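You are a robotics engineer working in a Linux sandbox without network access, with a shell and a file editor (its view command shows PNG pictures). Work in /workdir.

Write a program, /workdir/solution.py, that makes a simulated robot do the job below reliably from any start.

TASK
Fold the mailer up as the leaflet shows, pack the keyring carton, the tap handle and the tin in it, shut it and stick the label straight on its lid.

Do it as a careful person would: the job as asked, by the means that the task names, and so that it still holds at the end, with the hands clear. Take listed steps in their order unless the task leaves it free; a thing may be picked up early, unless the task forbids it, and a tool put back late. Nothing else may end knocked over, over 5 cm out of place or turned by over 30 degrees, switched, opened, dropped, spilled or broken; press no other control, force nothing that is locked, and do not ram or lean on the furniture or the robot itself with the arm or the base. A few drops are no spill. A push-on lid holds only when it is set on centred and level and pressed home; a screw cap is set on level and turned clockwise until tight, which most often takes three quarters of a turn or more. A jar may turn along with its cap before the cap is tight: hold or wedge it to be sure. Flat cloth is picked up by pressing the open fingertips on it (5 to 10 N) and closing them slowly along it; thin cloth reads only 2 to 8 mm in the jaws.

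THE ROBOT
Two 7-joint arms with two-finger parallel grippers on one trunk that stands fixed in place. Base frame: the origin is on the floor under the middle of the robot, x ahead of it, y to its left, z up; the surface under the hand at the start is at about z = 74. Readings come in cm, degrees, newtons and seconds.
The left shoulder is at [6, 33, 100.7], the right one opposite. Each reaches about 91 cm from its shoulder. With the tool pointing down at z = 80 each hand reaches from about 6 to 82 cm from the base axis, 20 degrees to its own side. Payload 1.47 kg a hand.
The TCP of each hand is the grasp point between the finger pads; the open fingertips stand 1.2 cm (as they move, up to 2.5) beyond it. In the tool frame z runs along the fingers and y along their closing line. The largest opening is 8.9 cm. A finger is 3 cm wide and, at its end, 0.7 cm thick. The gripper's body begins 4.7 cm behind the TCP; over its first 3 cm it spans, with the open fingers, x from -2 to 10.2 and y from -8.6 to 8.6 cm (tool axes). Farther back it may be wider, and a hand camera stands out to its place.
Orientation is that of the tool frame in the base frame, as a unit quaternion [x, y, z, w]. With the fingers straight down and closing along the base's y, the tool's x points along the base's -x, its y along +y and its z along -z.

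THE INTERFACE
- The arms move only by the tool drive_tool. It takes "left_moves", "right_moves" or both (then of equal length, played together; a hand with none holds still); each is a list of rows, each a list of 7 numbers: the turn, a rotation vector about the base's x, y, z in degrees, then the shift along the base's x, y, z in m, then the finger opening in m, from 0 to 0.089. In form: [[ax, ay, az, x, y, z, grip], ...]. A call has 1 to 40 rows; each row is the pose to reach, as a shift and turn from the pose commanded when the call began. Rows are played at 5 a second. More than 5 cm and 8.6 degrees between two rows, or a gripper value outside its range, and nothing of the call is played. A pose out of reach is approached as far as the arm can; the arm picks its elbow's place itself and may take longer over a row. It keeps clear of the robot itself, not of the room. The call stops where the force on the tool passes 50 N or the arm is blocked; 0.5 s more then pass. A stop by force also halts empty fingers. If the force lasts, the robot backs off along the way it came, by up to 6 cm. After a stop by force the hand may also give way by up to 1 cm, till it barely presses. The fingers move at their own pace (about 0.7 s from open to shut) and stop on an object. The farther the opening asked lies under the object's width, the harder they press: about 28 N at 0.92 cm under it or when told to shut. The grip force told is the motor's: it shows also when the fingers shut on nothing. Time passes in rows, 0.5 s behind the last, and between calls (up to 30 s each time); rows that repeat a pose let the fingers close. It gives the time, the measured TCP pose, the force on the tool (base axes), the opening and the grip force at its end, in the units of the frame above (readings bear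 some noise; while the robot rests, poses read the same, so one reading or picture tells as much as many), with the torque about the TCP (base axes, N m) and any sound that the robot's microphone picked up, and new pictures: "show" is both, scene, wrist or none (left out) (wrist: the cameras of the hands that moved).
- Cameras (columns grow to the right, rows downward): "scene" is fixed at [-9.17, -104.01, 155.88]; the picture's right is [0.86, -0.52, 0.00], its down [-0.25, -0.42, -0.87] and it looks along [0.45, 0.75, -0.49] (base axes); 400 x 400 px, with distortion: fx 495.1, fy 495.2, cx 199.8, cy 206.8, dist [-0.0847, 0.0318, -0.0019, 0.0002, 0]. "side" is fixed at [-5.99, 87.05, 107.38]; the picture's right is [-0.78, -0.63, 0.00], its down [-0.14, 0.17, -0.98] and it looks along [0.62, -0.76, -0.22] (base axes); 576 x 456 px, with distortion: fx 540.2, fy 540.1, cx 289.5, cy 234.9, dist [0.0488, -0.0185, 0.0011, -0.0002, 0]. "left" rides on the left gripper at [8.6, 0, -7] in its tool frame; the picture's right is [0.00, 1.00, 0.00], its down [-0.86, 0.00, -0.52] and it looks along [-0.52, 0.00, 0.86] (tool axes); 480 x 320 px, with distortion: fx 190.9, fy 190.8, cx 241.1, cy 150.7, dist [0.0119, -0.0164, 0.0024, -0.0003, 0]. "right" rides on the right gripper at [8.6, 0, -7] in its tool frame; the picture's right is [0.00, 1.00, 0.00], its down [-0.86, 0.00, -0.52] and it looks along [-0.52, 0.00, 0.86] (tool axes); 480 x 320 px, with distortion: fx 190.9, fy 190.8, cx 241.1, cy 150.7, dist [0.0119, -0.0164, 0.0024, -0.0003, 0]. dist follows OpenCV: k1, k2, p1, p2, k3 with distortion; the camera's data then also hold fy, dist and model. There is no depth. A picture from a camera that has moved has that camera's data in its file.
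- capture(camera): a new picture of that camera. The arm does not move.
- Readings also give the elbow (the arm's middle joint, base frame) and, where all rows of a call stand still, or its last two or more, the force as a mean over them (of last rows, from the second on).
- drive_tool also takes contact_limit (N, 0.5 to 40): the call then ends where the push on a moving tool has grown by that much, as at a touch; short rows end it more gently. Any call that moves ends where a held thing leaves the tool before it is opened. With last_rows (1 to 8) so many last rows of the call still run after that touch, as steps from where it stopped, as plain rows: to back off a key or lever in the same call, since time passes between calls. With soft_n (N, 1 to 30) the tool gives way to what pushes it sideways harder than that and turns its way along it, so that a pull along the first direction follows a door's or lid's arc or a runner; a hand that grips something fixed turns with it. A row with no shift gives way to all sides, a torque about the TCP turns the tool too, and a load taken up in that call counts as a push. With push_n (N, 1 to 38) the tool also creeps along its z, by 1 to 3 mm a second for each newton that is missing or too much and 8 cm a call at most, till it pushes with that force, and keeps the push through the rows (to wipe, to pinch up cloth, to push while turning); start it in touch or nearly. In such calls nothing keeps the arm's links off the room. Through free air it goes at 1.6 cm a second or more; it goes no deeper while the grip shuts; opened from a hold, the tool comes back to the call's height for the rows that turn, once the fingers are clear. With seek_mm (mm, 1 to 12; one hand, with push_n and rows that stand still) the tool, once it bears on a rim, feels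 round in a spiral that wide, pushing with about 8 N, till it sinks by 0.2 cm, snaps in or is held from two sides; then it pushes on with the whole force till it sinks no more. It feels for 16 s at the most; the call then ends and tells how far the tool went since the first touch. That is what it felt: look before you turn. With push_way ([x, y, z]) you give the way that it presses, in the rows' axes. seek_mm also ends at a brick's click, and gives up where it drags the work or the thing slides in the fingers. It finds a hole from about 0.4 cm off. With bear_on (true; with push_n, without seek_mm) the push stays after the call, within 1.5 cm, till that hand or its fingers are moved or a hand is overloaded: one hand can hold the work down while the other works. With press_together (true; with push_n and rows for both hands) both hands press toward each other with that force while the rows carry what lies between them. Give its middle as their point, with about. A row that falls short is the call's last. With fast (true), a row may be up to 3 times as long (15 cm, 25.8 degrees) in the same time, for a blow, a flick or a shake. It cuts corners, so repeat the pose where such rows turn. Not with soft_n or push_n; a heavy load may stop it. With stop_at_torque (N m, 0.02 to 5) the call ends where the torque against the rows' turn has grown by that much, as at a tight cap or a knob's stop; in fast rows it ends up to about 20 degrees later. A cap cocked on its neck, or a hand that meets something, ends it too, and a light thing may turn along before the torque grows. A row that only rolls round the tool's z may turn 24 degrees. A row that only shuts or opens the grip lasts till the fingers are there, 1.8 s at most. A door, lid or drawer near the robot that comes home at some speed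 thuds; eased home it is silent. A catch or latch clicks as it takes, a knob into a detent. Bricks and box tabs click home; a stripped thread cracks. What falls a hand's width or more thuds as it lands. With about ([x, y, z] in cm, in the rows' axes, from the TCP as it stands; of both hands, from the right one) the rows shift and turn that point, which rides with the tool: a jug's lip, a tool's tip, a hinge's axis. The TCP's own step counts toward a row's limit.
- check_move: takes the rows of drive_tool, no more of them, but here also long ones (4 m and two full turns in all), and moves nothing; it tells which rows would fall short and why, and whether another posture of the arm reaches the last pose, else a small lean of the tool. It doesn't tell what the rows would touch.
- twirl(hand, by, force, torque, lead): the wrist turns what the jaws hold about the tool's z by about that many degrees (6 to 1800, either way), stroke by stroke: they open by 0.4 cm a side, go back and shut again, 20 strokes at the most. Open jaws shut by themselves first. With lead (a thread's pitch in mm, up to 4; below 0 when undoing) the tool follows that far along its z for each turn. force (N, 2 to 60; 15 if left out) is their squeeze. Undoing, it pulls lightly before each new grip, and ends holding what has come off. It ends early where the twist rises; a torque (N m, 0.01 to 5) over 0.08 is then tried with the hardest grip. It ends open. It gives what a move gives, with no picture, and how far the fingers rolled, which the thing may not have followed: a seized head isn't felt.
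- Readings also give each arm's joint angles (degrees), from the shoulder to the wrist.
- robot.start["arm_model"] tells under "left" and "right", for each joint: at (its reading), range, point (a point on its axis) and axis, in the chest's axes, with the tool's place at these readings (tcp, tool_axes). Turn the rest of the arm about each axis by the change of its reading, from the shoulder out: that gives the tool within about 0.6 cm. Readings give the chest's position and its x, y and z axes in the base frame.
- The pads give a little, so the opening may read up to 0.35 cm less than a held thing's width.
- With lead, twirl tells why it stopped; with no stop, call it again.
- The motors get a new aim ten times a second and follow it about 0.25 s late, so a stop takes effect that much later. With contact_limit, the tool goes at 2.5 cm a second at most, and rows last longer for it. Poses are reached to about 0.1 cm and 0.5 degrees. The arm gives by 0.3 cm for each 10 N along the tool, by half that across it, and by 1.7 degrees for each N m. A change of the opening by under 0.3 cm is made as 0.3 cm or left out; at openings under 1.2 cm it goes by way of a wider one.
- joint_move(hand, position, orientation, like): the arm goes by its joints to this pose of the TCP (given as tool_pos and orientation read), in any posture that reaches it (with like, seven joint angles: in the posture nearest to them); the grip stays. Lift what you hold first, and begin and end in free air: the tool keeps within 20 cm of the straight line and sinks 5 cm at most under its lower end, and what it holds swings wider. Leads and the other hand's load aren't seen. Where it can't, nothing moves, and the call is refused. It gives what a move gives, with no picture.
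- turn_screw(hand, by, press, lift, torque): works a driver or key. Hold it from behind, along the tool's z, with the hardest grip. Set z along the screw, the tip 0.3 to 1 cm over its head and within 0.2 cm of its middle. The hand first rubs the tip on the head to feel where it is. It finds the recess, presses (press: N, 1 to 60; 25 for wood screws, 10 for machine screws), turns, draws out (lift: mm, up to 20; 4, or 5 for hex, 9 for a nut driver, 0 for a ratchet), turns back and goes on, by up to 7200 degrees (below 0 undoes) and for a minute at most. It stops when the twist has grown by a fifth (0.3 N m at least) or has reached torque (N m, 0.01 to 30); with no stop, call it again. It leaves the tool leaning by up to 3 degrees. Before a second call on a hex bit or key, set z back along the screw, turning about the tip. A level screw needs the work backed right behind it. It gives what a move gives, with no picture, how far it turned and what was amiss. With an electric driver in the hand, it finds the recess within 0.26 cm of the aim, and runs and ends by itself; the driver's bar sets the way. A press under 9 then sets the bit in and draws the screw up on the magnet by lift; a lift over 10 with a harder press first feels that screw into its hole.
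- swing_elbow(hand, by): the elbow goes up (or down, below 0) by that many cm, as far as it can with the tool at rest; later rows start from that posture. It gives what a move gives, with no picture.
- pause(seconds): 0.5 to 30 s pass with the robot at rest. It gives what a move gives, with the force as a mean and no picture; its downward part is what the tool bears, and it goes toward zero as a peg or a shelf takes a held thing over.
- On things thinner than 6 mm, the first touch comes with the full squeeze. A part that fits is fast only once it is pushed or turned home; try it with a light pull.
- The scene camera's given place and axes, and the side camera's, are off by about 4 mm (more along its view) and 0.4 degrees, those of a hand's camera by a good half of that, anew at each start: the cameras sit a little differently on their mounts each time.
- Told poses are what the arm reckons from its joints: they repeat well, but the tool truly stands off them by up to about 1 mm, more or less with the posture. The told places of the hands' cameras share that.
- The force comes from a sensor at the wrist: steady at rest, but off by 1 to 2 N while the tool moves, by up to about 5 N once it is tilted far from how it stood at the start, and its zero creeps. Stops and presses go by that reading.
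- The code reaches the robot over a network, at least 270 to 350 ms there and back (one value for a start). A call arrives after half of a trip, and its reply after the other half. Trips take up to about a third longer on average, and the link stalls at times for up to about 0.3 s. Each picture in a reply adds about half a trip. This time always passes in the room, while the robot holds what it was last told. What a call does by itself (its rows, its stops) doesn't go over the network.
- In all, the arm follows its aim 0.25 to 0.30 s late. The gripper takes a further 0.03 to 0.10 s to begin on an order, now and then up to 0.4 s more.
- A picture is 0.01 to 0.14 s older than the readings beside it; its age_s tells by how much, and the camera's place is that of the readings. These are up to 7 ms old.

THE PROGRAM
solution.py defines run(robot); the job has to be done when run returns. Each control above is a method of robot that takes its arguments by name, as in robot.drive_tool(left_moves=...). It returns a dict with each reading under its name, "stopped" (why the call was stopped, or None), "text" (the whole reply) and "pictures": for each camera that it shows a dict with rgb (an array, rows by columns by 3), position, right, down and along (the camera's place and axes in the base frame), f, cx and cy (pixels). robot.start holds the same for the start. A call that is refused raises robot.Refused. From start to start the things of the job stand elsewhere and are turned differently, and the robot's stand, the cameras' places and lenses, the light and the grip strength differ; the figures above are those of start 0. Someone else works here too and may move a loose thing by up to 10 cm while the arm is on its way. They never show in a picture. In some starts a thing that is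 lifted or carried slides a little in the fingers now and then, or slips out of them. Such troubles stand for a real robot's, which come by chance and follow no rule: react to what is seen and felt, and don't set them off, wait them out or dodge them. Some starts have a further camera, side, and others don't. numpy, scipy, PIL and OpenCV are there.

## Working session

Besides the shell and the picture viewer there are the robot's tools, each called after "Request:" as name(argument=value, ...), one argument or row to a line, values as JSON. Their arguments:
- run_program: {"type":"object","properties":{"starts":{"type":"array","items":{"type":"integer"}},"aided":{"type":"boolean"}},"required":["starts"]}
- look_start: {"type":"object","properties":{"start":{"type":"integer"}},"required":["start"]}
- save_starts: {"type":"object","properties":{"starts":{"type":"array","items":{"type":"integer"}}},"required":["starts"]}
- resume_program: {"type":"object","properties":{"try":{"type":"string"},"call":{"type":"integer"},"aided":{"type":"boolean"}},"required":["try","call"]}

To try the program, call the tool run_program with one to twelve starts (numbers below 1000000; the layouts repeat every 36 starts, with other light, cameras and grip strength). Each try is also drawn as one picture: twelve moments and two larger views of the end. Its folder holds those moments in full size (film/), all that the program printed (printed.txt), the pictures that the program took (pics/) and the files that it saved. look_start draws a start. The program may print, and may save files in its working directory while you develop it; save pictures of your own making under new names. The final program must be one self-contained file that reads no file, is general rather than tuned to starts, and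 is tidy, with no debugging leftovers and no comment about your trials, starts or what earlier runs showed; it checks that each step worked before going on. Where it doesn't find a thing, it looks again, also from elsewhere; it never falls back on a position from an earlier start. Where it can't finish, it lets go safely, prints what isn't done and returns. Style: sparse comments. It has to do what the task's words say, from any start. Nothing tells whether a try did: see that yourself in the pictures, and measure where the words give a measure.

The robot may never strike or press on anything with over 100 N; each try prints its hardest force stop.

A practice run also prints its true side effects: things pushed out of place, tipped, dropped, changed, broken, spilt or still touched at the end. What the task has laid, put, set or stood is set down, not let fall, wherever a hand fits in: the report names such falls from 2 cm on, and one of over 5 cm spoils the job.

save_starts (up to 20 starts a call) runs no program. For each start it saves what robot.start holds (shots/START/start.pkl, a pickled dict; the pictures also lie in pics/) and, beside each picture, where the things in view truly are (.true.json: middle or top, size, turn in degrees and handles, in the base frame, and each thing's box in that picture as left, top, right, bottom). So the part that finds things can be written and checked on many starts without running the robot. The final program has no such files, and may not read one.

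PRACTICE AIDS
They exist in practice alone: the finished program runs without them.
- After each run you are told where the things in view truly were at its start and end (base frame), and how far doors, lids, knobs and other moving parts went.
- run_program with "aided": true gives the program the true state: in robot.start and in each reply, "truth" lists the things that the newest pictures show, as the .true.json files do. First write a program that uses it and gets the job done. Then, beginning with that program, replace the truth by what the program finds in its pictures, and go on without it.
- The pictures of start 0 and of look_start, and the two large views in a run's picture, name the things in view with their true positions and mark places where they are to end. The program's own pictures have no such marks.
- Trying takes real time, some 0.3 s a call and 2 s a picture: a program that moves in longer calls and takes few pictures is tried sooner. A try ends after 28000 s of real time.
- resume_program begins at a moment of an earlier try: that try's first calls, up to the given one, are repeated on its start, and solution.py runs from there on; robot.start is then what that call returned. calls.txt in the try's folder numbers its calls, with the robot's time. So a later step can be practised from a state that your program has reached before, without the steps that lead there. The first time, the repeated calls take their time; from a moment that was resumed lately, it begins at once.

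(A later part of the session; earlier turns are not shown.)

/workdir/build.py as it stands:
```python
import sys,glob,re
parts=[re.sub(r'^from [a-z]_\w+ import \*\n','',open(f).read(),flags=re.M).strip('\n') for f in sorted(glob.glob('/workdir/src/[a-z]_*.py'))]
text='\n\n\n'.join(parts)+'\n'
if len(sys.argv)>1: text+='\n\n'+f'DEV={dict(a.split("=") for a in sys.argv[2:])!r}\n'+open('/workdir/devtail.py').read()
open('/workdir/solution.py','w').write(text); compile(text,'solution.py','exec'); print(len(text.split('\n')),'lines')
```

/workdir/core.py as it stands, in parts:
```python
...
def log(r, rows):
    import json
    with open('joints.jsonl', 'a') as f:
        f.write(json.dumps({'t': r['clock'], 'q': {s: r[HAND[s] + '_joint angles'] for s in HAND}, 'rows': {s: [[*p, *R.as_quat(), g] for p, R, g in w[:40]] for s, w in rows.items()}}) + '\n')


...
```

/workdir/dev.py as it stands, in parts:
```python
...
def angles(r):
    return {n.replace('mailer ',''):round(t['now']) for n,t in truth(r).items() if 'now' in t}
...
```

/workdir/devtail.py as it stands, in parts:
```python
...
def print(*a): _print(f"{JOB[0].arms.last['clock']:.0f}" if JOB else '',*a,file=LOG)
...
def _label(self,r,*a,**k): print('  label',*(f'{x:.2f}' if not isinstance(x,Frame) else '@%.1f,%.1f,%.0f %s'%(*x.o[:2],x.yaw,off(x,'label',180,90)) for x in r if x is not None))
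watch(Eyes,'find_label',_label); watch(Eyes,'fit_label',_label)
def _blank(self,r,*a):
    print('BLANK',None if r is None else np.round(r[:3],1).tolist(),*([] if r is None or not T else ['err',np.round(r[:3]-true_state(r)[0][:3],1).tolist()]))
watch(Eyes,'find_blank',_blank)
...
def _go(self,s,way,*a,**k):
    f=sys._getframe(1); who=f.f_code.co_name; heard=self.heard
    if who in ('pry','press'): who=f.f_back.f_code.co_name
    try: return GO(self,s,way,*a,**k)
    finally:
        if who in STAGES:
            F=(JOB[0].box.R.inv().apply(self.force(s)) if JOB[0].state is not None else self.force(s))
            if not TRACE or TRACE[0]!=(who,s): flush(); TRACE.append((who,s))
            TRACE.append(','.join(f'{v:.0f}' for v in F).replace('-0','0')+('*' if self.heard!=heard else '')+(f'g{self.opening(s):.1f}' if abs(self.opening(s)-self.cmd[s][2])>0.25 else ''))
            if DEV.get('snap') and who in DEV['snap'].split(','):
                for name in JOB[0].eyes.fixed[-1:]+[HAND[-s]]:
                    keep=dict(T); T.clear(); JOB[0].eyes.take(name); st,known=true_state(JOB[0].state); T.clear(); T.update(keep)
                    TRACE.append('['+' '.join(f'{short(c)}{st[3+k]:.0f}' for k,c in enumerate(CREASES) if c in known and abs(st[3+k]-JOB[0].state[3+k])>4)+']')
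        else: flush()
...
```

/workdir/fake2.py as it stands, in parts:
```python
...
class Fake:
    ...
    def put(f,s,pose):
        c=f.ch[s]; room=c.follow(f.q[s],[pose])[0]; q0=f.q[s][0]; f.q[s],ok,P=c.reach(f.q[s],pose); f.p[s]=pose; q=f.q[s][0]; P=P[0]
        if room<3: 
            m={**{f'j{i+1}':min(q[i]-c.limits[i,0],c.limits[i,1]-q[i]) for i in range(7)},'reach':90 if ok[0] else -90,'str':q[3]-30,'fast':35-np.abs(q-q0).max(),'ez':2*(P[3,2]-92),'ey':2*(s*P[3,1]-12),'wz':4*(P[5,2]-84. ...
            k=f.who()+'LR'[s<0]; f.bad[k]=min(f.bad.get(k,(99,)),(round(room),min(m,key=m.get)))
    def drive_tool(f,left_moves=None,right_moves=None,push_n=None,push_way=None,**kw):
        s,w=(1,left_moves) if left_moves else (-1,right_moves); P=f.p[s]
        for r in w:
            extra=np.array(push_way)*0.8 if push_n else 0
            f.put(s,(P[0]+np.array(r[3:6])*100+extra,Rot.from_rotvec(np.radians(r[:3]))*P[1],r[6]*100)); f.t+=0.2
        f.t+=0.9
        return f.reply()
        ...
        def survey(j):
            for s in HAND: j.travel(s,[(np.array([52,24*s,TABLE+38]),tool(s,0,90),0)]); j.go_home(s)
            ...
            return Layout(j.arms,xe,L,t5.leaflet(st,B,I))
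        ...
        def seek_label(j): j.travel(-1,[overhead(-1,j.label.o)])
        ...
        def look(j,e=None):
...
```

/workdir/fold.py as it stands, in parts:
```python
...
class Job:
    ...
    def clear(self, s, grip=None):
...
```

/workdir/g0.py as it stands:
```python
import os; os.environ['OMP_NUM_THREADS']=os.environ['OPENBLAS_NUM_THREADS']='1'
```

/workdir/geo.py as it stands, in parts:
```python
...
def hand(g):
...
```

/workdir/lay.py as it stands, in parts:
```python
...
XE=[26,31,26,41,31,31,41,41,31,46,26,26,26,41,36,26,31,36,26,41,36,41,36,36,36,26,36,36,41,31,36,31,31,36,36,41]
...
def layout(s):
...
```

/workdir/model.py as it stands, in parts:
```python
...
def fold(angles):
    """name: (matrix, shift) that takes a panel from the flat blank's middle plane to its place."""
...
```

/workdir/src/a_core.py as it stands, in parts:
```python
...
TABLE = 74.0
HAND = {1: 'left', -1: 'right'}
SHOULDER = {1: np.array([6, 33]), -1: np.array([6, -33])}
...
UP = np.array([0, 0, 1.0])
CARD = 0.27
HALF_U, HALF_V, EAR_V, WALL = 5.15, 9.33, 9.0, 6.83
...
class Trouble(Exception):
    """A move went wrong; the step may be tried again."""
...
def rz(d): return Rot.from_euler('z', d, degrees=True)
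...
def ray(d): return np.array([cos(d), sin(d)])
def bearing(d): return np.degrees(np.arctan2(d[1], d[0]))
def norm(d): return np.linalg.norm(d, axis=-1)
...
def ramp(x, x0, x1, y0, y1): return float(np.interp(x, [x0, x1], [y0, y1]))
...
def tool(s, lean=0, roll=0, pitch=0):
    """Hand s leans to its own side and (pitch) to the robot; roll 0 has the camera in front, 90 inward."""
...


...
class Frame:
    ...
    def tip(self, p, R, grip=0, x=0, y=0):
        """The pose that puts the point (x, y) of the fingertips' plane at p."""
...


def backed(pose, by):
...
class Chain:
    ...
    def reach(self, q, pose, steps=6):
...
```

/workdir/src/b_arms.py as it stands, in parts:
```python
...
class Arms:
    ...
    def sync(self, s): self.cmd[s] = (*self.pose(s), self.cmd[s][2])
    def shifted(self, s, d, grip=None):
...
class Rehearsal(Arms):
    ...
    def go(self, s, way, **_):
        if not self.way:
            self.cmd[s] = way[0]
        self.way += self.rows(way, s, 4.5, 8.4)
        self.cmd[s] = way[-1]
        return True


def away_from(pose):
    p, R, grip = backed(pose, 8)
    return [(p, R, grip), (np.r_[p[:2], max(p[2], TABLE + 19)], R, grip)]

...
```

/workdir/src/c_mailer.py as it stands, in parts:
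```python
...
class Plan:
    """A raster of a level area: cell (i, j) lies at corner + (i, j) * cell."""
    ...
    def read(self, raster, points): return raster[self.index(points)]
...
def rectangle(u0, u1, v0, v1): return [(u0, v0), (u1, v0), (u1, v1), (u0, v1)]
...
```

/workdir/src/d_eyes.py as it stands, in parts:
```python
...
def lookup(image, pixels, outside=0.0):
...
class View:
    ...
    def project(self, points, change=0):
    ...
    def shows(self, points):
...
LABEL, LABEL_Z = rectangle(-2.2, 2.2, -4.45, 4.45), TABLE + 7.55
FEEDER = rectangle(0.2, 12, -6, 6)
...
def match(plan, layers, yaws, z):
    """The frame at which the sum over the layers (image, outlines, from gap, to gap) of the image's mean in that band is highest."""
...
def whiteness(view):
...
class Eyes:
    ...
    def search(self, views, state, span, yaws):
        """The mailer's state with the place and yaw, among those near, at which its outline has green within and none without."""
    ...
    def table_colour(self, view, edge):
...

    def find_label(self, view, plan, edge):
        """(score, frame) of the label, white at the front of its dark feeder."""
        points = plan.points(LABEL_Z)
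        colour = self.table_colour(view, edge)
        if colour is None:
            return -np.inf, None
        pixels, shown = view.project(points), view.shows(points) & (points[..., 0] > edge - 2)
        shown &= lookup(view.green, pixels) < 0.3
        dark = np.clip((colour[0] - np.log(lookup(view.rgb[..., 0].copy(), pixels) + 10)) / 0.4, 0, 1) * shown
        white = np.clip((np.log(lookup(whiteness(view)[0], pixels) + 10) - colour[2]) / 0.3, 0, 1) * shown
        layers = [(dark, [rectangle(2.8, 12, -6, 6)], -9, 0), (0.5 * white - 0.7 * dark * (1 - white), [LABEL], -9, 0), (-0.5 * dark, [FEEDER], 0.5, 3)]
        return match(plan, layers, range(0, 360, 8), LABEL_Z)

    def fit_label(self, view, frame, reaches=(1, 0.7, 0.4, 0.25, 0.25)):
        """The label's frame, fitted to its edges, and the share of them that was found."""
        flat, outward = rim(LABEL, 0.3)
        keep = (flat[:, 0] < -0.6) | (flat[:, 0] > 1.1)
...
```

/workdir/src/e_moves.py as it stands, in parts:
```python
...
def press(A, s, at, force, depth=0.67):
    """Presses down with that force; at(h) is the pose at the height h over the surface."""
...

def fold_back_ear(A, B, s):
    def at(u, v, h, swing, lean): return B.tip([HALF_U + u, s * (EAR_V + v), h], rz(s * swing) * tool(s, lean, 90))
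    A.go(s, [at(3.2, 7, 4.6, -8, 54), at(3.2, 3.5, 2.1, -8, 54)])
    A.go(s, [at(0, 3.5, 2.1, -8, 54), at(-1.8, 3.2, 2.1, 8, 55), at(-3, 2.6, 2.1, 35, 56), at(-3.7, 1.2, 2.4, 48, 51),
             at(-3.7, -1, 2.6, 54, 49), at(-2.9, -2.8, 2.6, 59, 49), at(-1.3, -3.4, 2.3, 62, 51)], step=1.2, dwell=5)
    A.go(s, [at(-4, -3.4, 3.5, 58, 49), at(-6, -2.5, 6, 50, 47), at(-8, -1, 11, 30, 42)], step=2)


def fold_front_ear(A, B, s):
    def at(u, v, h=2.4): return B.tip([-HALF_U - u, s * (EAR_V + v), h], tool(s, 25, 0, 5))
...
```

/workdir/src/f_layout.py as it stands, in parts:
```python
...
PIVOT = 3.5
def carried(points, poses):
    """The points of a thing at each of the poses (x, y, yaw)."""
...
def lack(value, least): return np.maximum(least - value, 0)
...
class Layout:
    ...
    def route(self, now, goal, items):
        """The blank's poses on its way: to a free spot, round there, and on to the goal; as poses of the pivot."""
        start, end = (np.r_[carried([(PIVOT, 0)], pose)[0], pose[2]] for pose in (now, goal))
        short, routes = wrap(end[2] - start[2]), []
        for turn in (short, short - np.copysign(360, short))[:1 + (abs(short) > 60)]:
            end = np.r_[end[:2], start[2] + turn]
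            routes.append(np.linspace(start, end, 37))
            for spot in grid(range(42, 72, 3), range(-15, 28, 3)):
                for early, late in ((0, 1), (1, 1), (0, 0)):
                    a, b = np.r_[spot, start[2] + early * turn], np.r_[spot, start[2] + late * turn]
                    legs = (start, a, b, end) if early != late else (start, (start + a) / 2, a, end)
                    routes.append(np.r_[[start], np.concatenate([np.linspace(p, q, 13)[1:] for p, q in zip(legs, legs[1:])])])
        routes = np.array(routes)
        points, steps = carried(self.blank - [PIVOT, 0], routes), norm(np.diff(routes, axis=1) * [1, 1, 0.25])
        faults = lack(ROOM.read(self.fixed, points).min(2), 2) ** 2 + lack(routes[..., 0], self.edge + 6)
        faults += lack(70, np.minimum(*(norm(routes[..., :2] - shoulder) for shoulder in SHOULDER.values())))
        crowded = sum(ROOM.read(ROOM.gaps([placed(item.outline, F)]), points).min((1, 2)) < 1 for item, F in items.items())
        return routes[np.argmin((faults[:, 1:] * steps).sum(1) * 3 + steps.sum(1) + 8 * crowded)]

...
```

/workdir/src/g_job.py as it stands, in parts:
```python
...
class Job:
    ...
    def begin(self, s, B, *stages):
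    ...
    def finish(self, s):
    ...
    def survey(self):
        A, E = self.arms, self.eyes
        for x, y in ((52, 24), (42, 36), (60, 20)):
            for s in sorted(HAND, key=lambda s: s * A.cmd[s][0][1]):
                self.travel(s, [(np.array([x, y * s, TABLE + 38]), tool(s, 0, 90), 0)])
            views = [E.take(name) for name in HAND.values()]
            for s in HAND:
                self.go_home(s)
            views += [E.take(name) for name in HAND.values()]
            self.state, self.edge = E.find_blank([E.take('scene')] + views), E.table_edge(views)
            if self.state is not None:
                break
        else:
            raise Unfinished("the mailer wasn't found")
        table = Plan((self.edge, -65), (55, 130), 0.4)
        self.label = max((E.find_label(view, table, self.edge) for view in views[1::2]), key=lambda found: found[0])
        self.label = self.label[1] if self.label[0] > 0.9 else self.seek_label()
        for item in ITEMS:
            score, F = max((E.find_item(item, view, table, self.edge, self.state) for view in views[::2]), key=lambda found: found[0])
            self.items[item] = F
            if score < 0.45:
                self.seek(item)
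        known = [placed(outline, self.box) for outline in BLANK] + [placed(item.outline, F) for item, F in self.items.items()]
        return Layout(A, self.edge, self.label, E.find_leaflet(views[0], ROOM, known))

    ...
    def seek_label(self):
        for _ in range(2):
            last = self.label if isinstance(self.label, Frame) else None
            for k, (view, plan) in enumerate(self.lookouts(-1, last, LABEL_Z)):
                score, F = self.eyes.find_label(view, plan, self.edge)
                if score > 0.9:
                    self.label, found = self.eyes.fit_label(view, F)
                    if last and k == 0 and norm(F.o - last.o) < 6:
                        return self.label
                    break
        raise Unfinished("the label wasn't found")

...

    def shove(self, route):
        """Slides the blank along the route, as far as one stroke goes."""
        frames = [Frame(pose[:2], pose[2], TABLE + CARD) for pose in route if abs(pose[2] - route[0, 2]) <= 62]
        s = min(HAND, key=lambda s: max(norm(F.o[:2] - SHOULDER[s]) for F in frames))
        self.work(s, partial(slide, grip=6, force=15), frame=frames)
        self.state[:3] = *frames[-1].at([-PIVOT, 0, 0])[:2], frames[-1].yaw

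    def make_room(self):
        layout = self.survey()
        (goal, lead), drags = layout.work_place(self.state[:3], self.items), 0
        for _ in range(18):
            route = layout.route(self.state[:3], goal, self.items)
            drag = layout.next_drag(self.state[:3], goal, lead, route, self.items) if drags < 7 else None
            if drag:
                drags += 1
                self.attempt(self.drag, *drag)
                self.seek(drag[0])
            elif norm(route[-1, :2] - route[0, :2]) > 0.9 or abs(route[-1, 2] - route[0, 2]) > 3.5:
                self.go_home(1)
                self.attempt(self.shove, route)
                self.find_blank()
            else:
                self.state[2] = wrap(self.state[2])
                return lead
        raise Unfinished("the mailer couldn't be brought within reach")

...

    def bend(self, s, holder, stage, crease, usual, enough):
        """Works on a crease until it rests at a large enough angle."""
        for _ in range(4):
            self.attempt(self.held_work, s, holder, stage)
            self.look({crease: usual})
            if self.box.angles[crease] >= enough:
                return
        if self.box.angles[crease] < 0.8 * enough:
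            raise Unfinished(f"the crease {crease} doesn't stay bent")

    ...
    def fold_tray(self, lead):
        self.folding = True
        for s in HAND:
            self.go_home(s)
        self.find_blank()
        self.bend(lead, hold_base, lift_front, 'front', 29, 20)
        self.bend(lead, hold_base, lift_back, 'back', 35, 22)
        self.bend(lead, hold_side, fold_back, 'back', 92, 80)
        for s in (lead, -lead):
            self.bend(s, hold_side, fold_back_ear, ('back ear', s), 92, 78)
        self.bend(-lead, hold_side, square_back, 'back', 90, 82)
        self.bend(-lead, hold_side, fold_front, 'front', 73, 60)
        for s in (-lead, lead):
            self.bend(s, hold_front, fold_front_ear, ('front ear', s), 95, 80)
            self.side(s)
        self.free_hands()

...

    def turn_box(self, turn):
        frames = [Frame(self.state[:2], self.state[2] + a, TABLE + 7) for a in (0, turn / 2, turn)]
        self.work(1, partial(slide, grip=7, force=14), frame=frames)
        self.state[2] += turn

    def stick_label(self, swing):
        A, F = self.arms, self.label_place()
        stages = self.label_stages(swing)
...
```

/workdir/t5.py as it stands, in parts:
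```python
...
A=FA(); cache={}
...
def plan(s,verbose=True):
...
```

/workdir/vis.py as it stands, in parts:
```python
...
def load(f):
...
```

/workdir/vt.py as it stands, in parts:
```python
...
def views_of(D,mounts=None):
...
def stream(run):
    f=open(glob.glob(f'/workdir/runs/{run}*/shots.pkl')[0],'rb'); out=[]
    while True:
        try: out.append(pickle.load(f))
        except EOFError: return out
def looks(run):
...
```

View /tmp/m.png

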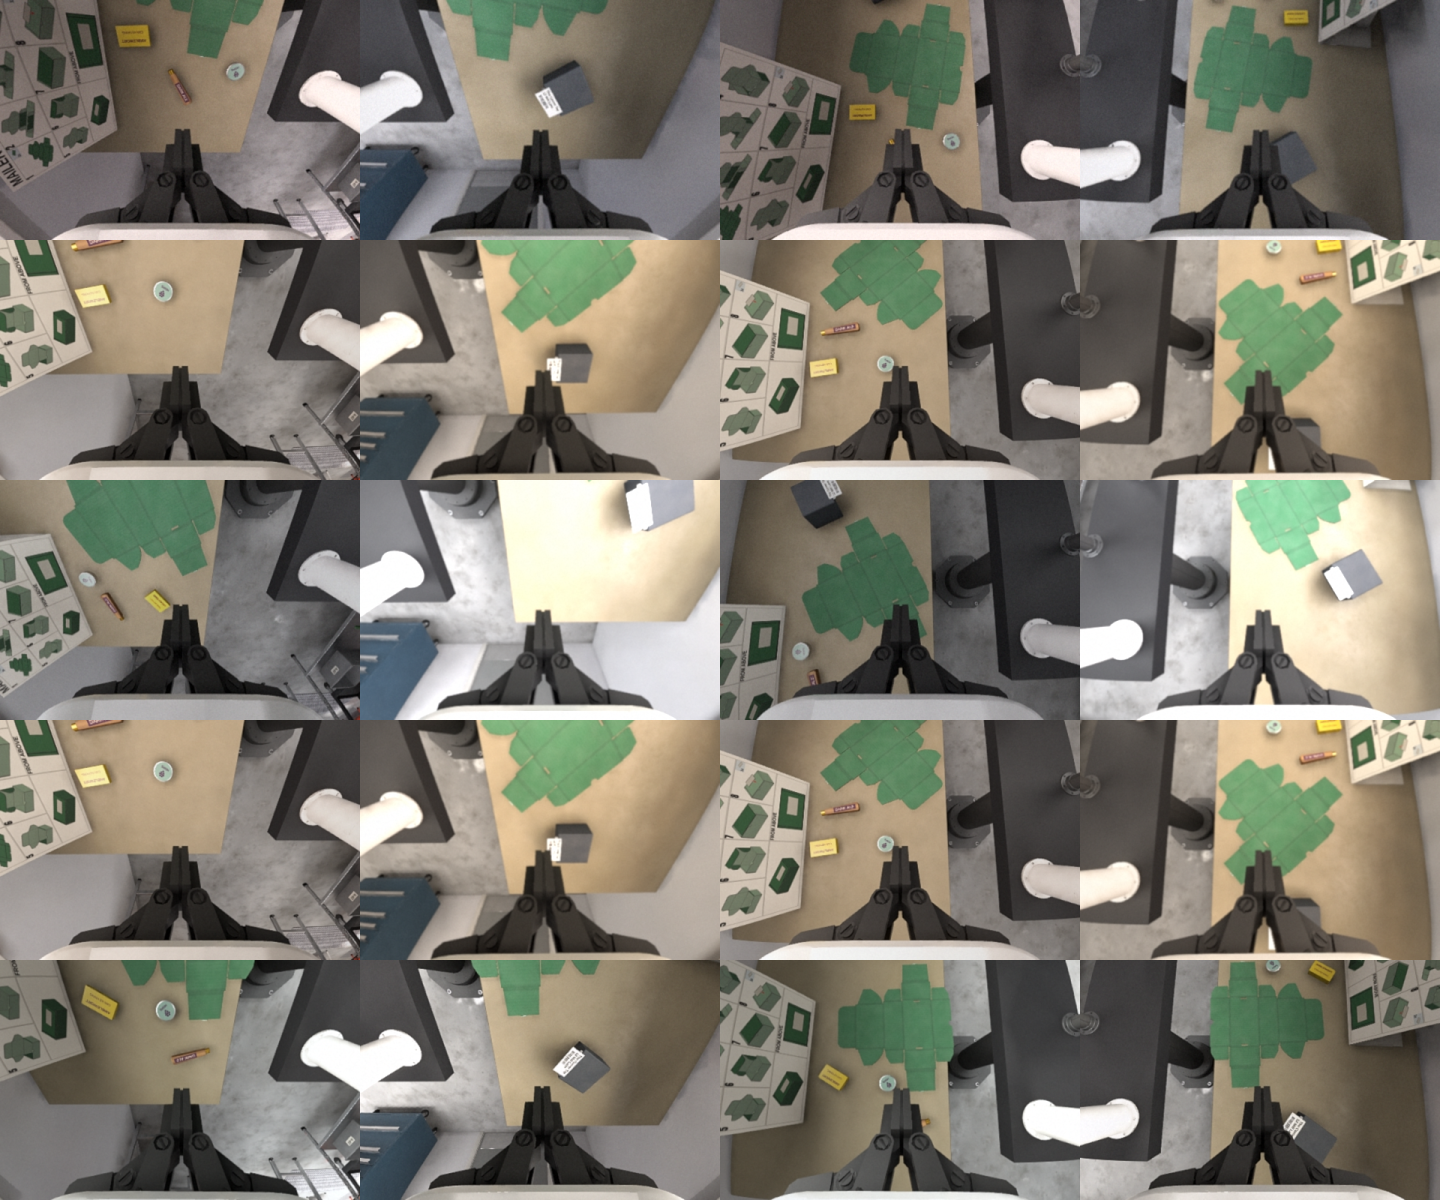

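```bash
cd /workdir; sed -i "s#open(glob.glob(f'/workdir/runs/{run}\*/shots.pkl')\[0\],'rb')#open(f'/workdir/runs/{run}/shots.pkl','rb')#" vt.py
cat > ed.py <<'E'
def sub(f,a,b,n=1):
    f=f if '.' in f else __import__('glob').glob(f'/workdir/src/{f}_*.py')[0]
    t=open(f).read(); assert t.count(a)>=1,('missing',a[:70]); assert n==0 or t.count(a)==n,('count',t.count(a),a[:70]); open(f,'w').write(t.replace(a,b))
def redef(f,name,new):
    import re
    f=f if '.' in f else __import__('glob').glob(f'/workdir/src/{f}_*.py')[0]
    t=open(f).read(); ind=re.match(r' *',new.lstrip('\n')).group(0)
    m=list(re.finditer(rf'^{ind}def {name}\(',t,re.M)); assert len(m)>=1,name; a=m[0].start()
    e=re.search(rf'\n+(?= {{0,{len(ind)}}}\S)|\n*\Z',t[a+5:]); b=a+5+e.start()
    open(f,'w').write(t[:a]+new.strip('\n')+t[b:])
E
cat > p.py <<'E'
from ed import *
redef('d','find_label','''
    def find_label(self, view, plan, edge):
        """(score, frame) of the label, white at the front of its dark grey feeder."""
        points = plan.points(LABEL_Z)
        colour = self.table_colour(view, edge)
        if colour is None:
            return -np.inf, None
        below = view.eye + (points - view.eye) * (view.eye[2] - TABLE) / (view.eye[2] - LABEL_Z)
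        pixels = view.project(points)
        shown = view.shows(points) & (below[..., 0] > edge - 1) & (lookup(view.green, pixels) < 0.3)
        r, _, b = np.moveaxis(np.log(lookup(view.rgb, pixels) + 10) - colour, -1, 0)
        dark = np.clip(-r / 0.4, 0, 1) * np.clip((b - r) / 0.15, 0, 1) * shown
        white = np.clip((np.log(lookup(whiteness(view)[0], pixels) + 10) - colour[2]) / 0.3, 0, 1) * shown
        layers = [(dark, [rectangle(2.8, 12, -6, 6)], -9, 0), (0.5 * white - 0.7 * dark * (1 - white), [LABEL], -9, 0), (-0.5 * dark, [FEEDER], 0.5, 3)]
        return match(plan, layers, range(-72, 73, 6), LABEL_Z)
''')
redef('b','go','''
    def send(self, rows, **options):
        """Plays as many of the hands' rows as go in one call. Returns how far it came, and whether that was short."""
        moves = {HAND[s] + '_moves': [[*np.degrees((R * self.cmd[s][1].inv()).as_rotvec()).tolist(), *((p - self.cmd[s][0]) / 100).tolist(),
                                       float(np.clip(g / 100, 0, 0.089))] for p, R, g in way[:40]] for s, way in rows.items()}
        self.last = self.robot.drive_tool(**moves, **options)
        stopped, text = self.last['stopped'], self.last['text']
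        self.heard += ' '.join(re.findall('heard: (.*)', text))
        cut = re.search(r'(?:stopped in|out of reach.*?) row (\\d+)', stopped or text)
        for s, way in rows.items():
            done = min(int(cut.group(1)) if cut else 40, len(way))
            self.cmd[s] = way[done - 1]
        for s in HAND if stopped else rows if cut or 'push_n' in options else ():
            self.sync(s)
        return done, bool(stopped or cut)

    def go(self, s, way, step=4.5, turn=8.4, dwell=0, **options):
        """Drives hand s through [(position, rotation, opening), ...]; False where it ended at the touch asked for."""
        rows = self.rows(way, s, step, turn) + [way[-1]] * dwell
        while rows:
            other = self.cmd[-s]
            done, short = self.send({s: rows}, **options)
            aim, rows, stopped = rows[done - 1], rows[done:], self.last['stopped']
            if stopped:
                if 'as much as was asked' in stopped:
                    return False
                if self.loaded or 'left the tool' not in stopped:
                    raise Trouble(stopped)
                if norm(other[0] - self.cmd[-s][0]) > 0.1:
                    self.go(-s, [other])
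                rows = [aim, *rows]
            elif short and (norm(self.cmd[s][0] - aim[0]) > 1 or (self.cmd[s][1] * aim[1].inv()).magnitude() > 0.1):
                raise Trouble(f'the {HAND[s]} arm fell short')
            if short:
                rows = self.rows(rows, s, step, turn)
        return True

    def together(self, rows):
        """Drives the hands through their rows in step."""
        for k in range(0, max(map(len, rows.values())), 40):
            if self.send({s: way[k:] for s, way in rows.items()})[1]:
                raise Trouble(self.last['stopped'] or 'an arm fell short')
''')
sub('b','''        self.cmd[s] = way[-1]
        return True
''','''        self.cmd[s] = way[-1]
        return True

    def together(self, rows):
        for s, way in rows.items():
            self.go(s, way[::3] + way[-1:])
''')
redef('e','slide','''
def slide(A, paths, force=8):
    """Presses on a thing with the shut fingers of one hand or both, and takes it along the hands' paths."""
    for s, path in paths.items():
        away = path[:, :2] - SHOULDER[s]
        F, R = Frame(path[0], bearing(away[0] + away[-1]), path[0, 2]), tool(s, 0, 180, ramp(norm(away).max(), 35, 78, 5, 35))
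        press(A, s, lambda h: F.tip([0, 0, h], R, x=-1.5), force, force / 24)
    A.together({s: [A.shifted(s, point - path[0]) for point in (*path[1:], path[-1])] for s, path in paths.items()})
    for s in paths:
        A.go(s, [A.shifted(s, 2 * UP)])
''')
redef('e','fold_back_ear','''
def fold_back_ear(A, B, s):
    def at(u, v, h, swing, lean): return B.tip([HALF_U + u, s * (EAR_V + v), h], rz(s * swing) * tool(s, lean, 90))
    behind = ramp(B.angles['back ear', s], -35, 10, 4.8, 2.8) + ramp(B.angles['back'], 60, 90, 1.2, 0)
    A.go(s, [at(behind, 7, 4.6, -8, 54), at(behind, 3.5, 2.1, -8, 54)])
    A.go(s, [at(0, 3.5, 2.1, -8, 54), at(-1.8, 3.2, 2.1, 8, 55), at(-3, 2.6, 2.1, 35, 56), at(-3.7, 1.2, 2.4, 48, 51),
             at(-3.7, -1, 2.6, 54, 49), at(-2.9, -2.8, 2.6, 59, 49), at(-1.3, -3.4, 2.3, 62, 51)], step=1.2, dwell=5)
    A.go(s, [at(-4, -3.4, 3.5, 58, 49), at(-6, -2.5, 6, 50, 47), at(-8, -1, 11, 30, 42)], step=2)
''')
redef('g','drag','''
    def slide(self, poses, z, spots):
        """Takes a thing through the poses (x, y, yaw) by pressing on it; spots tells where, for each hand."""
        lengths = np.cumsum(np.r_[0, norm(np.diff(poses, axis=0) * [1, 1, 0.25]) + 1e-6])
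        marks = np.linspace(0, lengths[-1], int(lengths[-1] / 1.4) + 3)
        poses = np.stack([np.interp(marks, lengths, part) for part in poses.T], 1)
        paths = {s: np.c_[carried([spot], poses)[:, 0], np.full(len(poses), z)] for s, spot in spots.items()}
        for s in paths:
            self.begin(s, paths[s], lambda A, path, s: slide(A, {s: path}))
        slide(self.arms, paths)

    def drag(self, item, spot):
        F = self.items[item]
        self.slide(np.array([[*F.o[:2], 0], [*spot, 0]]), TABLE + item.thick, {1: (0, 0)})
        self.items[item] = Frame(spot, F.yaw)
        self.arms.go(1, [backed(self.arms.cmd[1], 14)])
''')
redef('g','shove','''
    def shove(self, route):
        """Slides the blank along the route, as far as one stroke goes."""
        stroke = route[np.abs(route[:, 2] - route[0, 2]) <= 70]
        across = ray(90 - (stroke[0, 2] + stroke[-1, 2]) / 2)
        self.slide(stroke, TABLE + CARD, {s: 10 * s * across for s in HAND})
        self.state[:3] = *carried([(-PIVOT, 0)], stroke[-1])[0], stroke[-1, 2]
        for s in HAND:
            self.finish(s)
''')
redef('g','turn_box','''
    def turn_box(self, turn):
        self.slide(self.state[:3] + np.linspace(0, [0, 0, turn], 13), TABLE + 7, {s: (0, 7.5 * s) for s in HAND})
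        self.state[2] += turn
        for s in HAND:
            self.finish(s)
''')
sub('g','''        for _ in range(18):
            route''','''        for k in range(16):
            route''')
sub('g','''elif norm(route[-1, :2] - route[0, :2]) > 0.9 or abs(route[-1, 2] - route[0, 2]) > 3.5:''','''elif norm((route[-1] - route[0]) * [1, 1, 0.28]) > ramp(k - drags, 2, 8, 1.2, 4):''')
sub('g','''        self.label = max((E.find_label(view, table, self.edge) for view in views[1::2]), key=lambda found: found[0])
        self.label = self.label[1] if self.label[0] > 0.9 else self.seek_label()
''','''        near = Plan((self.edge, -60), (42, 70), 0.4)
        score, self.label = max((E.find_label(view, near, self.edge) for view in views[1::2]), key=lambda found: found[0])
        if score < 0.9:
            self.seek_label()
''')
sub('g','''            last = self.label if isinstance(self.label, Frame) else None
''','''            last = self.label
''')
sub('g','''        self.bend(lead, hold_side, fold_back, 'back', 92, 80)
''','''        self.bend(lead, hold_side, fold_back, 'back', 92, 80, {('back ear', s): -29 for s in HAND})
''')
sub('g','crease, usual, enough):','crease, usual, enough, besides=None):')
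sub('g','self.look({crease: usual})','self.look({crease: usual, **(besides or {})})')
sub('g',"('back ear', s), 92, 78)","('back ear', s), 90, 78, {'back': 76})")
sub('f','''        faults += lack(70, np.minimum(*(norm(routes[..., :2] - shoulder) for shoulder in SHOULDER.values())))''','''        faults += lack(76, np.maximum(*(norm(routes[..., :2] - shoulder) for shoulder in SHOULDER.values())))''')
sub('devtail.py',"def _blank(self,r,*a):\n","FB=Job.find_blank\ndef _fb(self): T.clear(); FB(self)\nJob.find_blank=_fb\ndef _blank(self,r,*a):\n")
sub('devtail.py',"JOB[0].eyes.fixed[-1:]+[HAND[-s]]:","JOB[0].eyes.fixed[:1]+[HAND[-s]]:")
E
python3 p.py; cat fake2.py | head -60
cat > ta.py <<'E'
from lay import *
E=Eyes.__new__(Eyes); E.mailer=M
for run,s in [('047',k) for k in (0,3,9,13)]+[('048',k) for k in (0,1,3,14,24)]:
    D=pickle.load(open(f'runs/047_start{s}/survey.pkl','rb')) if run=='047' else [d for d in stream(f'048_start{s}') if isinstance(d,dict)][:4]
    L=layout(s)[2]; print(s,end=' ')
    for v in views_of([d for d in D if d['name'] in HAND.values()]):
        sc,F=E.find_label(v,Plan((XE[s],-60),(42,70),0.4),XE[s]); print(f'| {v.name[0]} {sc:.2f} {norm(F.o-L.o):.1f}',end=' ')
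    print()
E
python3 ta.py
```

```text
import g0
from lay import *
import g_job
from g_job import *
import t5
class Fake:
    class Refused(Exception): pass
    def __init__(f,start):
        f.start=pickle.load(open(f'/workdir/shots/{start}/start.pkl','rb')); r=f.start
        f.ch={s:Chain(s,r['arm_model'][HAND[s]],r['chest position']) for s in HAND}
        f.q={s:np.array([r[HAND[s]+'_joint angles']],float) for s in HAND}
        f.p={s:(np.array(r[HAND[s]+'_tool_pos'],float),Rot.from_quat(r[HAND[s]+'_orientation']),8.9) for s in HAND}
        f.t=0; f.bad={}; f.jm=0; f.near={}
    def reply(f):
        r={'stopped':None,'text':'heard: click','clock':f.t,'pictures':{}}
        for s,h in HAND.items():
            r.update({h+'_tool_pos':f.p[s][0],h+'_orientation':f.p[s][1].as_quat(),h+'_opening':np.nan,h+'_ft_force':[np.nan]*3,h+'_joint angles':f.q[s][0]})
        return r
    def who(f):
        fr=sys._getframe(3); names=[]
        while fr: names.append(fr.f_code.co_name); fr=fr.f_back
        names=[n for n in names if n not in('go','prepare','attempt','held_work','pry','press','<lambda>','drive_tool')]
        return '<'.join(names[:3] if names[0] in('travel',) else names[:1])
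    def put(f,s,pose):
        c=f.ch[s]; room=c.follow(f.q[s],[pose])[0]; q0=f.q[s][0]; f.q[s],ok,P=c.reach(f.q[s],pose); f.p[s]=pose; q=f.q[s][0]; P=P[0]
        if room<3: 
            m={**{f'j{i+1}':min(q[i]-c.limits[i,0],c.limits[i,1]-q[i]) for i in range(7)},'reach':90 if ok[0] else -90,'str':q[3]-30,'fast':35-np.abs(q-q0).max(),'ez':2*(P[3,2]-92),'ey':2*(s*P[3,1]-12),'wz':4*(P[5,2]-84.5)}
            k=f.who()+'LR'[s<0]; f.bad[k]=min(f.bad.get(k,(99,)),(round(room),min(m,key=m.get)))
    def drive_tool(f,left_moves=None,right_moves=None,push_n=None,push_way=None,**kw):
        s,w=(1,left_moves) if left_moves else (-1,right_moves); P=f.p[s]
        for r in w:
            extra=np.array(push_way)*0.8 if push_n else 0
            f.put(s,(P[0]+np.array(r[3:6])*100+extra,Rot.from_rotvec(np.radians(r[:3]))*P[1],r[6]*100)); f.t+=0.2
        f.t+=0.9
        return f.reply()
    def joint_move(f,hand,position,orientation,like):
        s=1 if hand=='left' else -1; pose=(np.array(position),Rot.from_quat(orientation),f.p[s][2])
        f.q[s]=f.ch[s].reach(np.array([like],float),pose,60)[0]; f.p[s]=pose; f.t+=3; f.jm+=1
        return f.reply()
def sim(st):
    B,I,L,xe=layout(st); R=Fake(st); t0=time.time()
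    class J(Job):
        def survey(j):
            for s in HAND: j.travel(s,[(np.array([52,24*s,TABLE+38]),tool(s,0,90),0)]); j.go_home(s)
            j.state=np.r_[B.o[:2],B.yaw,np.zeros(16)]; j.items=dict(I); j.label=L; j.edge=xe
            return Layout(j.arms,xe,L,t5.leaflet(st,B,I))
        def seek(j,item): j.travel(1,[overhead(1,j.items[item].o)])
        def seek_label(j): j.travel(-1,[overhead(-1,j.label.o)])
        def find_blank(j): pass
        def slid(j,item): return 0,0
        def label_on_lid(j): return True
        def label_grasp(j): r=Job.label_grasp(j); out.append(r); return r
        def look(j,e=None):
            for c,a in (e or {}).items(): j.state[3+CREASES.index(c)]=a
    out=[]; g_job.Job=J; g_job.print=lambda *a: None if a[0].startswith('The mailer is') else out.append(a); run(R); g_job.Job=Job
    print(st,f'T{R.t:.0f} jm{R.jm} cpu{time.time()-t0:.0f}',*out,R.bad,flush=True)
if __name__=='__main__':
    for st in map(int,sys.argv[1:]): sim(st)
0 | l 0.00 38.2 | r 1.40 0.2 | l 0.41 48.7 | r 0.69 3.6 
3 | l 0.00 55.5 | r 0.68 0.6 | l 1.07 0.4 | r 1.05 0.2 
9 | l 0.10 47.7 | r 1.35 0.3 | l 0.26 45.3 | r 1.27 0.6 
13 | l 0.00 27.6 | r 1.26 0.5 | l 0.33 58.4 | r 0.23 60.1 
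0 | l 0.00 38.2 | r 1.39 0.2 | l 0.42 48.7 | r 0.68 3.7 
1 | l 0.00 41.7 | r 1.25 0.1 | l 0.33 49.5 | r 0.85 2.6 
3 | l 0.00 55.5 | r 0.64 0.6 | l 1.06 3.2 | r 1.04 0.2 
14 | l 0.00 25.3 | r 1.08 0.1 | l 0.09 52.5 | r 0.18 53.5 
24 | l 0.00 34.9 | r 1.40 0.4 | l 0.42 29.8 | r 0.53 4.6 
```

```bash
cd /workdir; cat > p.py <<'E'
from ed import *
sub('fake2.py','''        s,w=(1,left_moves) if left_moves else (-1,right_moves); P=f.p[s]
        for r in w:
            extra=np.array(push_way)*0.8 if push_n else 0
            f.put(s,(P[0]+np.array(r[3:6])*100+extra,Rot.from_rotvec(np.radians(r[:3]))*P[1],r[6]*100)); f.t+=0.2
        f.t+=0.9
''','''        for s,w in ((1,left_moves),(-1,right_moves)):
          P=f.p[s]
          for r in w or []:
            extra=np.array(push_way)*0.8 if push_n else 0
            f.put(s,(P[0]+np.array(r[3:6])*100+extra,Rot.from_rotvec(np.radians(r[:3]))*P[1],r[6]*100))
        f.t+=0.9+0.2*len(left_moves or right_moves)
''')
sub('fake2.py',"('go','prepare'","('go','send','together','prepare'")
E
python3 p.py; (timeout 550 python3 fake2.py 0 1 3 9 6 > /tmp/f1.txt 2>&1 &) ; timeout 550 python3 fake2.py 14 17 21 28 35 2>&1 | cut -c1-300; sleep 5; cut -c1-300 /tmp/f1.txt
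```

```text
14 T805 jm13 cpu22 (15, 0) {}
17 T894 jm20 cpu19 (30, 0) {}
21 T847 jm16 cpu15 (30, 0) {'stowL': (0, 'ey'), 'travel<seek<packL': (-2, 'j6')}
28 T809 jm18 cpu14 (30, 0) {'stowL': (-2, 'ey'), 'travel<ready<beginL': (-8, 'j6')}
35 T828 jm17 cpu12 (88, 40) (88, 0) {}
0 T841 jm14 cpu15 (30, 20) (30, 0) {'fold_back_earR': (1, 'j1')}
1 T746 jm11 cpu12 (15, 0) {}
3 T778 jm13 cpu15 (30, 0) {'dragL': (-1, 'fast')}
9 T909 jm16 cpu17 (30, 0) {}
6 T759 jm9 cpu13 (30, 0) {}
```

```bash
cd /workdir; python3 build.py dev snap=close_side,seat_side,fold_front_ear,raise_side
```

```text
1706 lines
```

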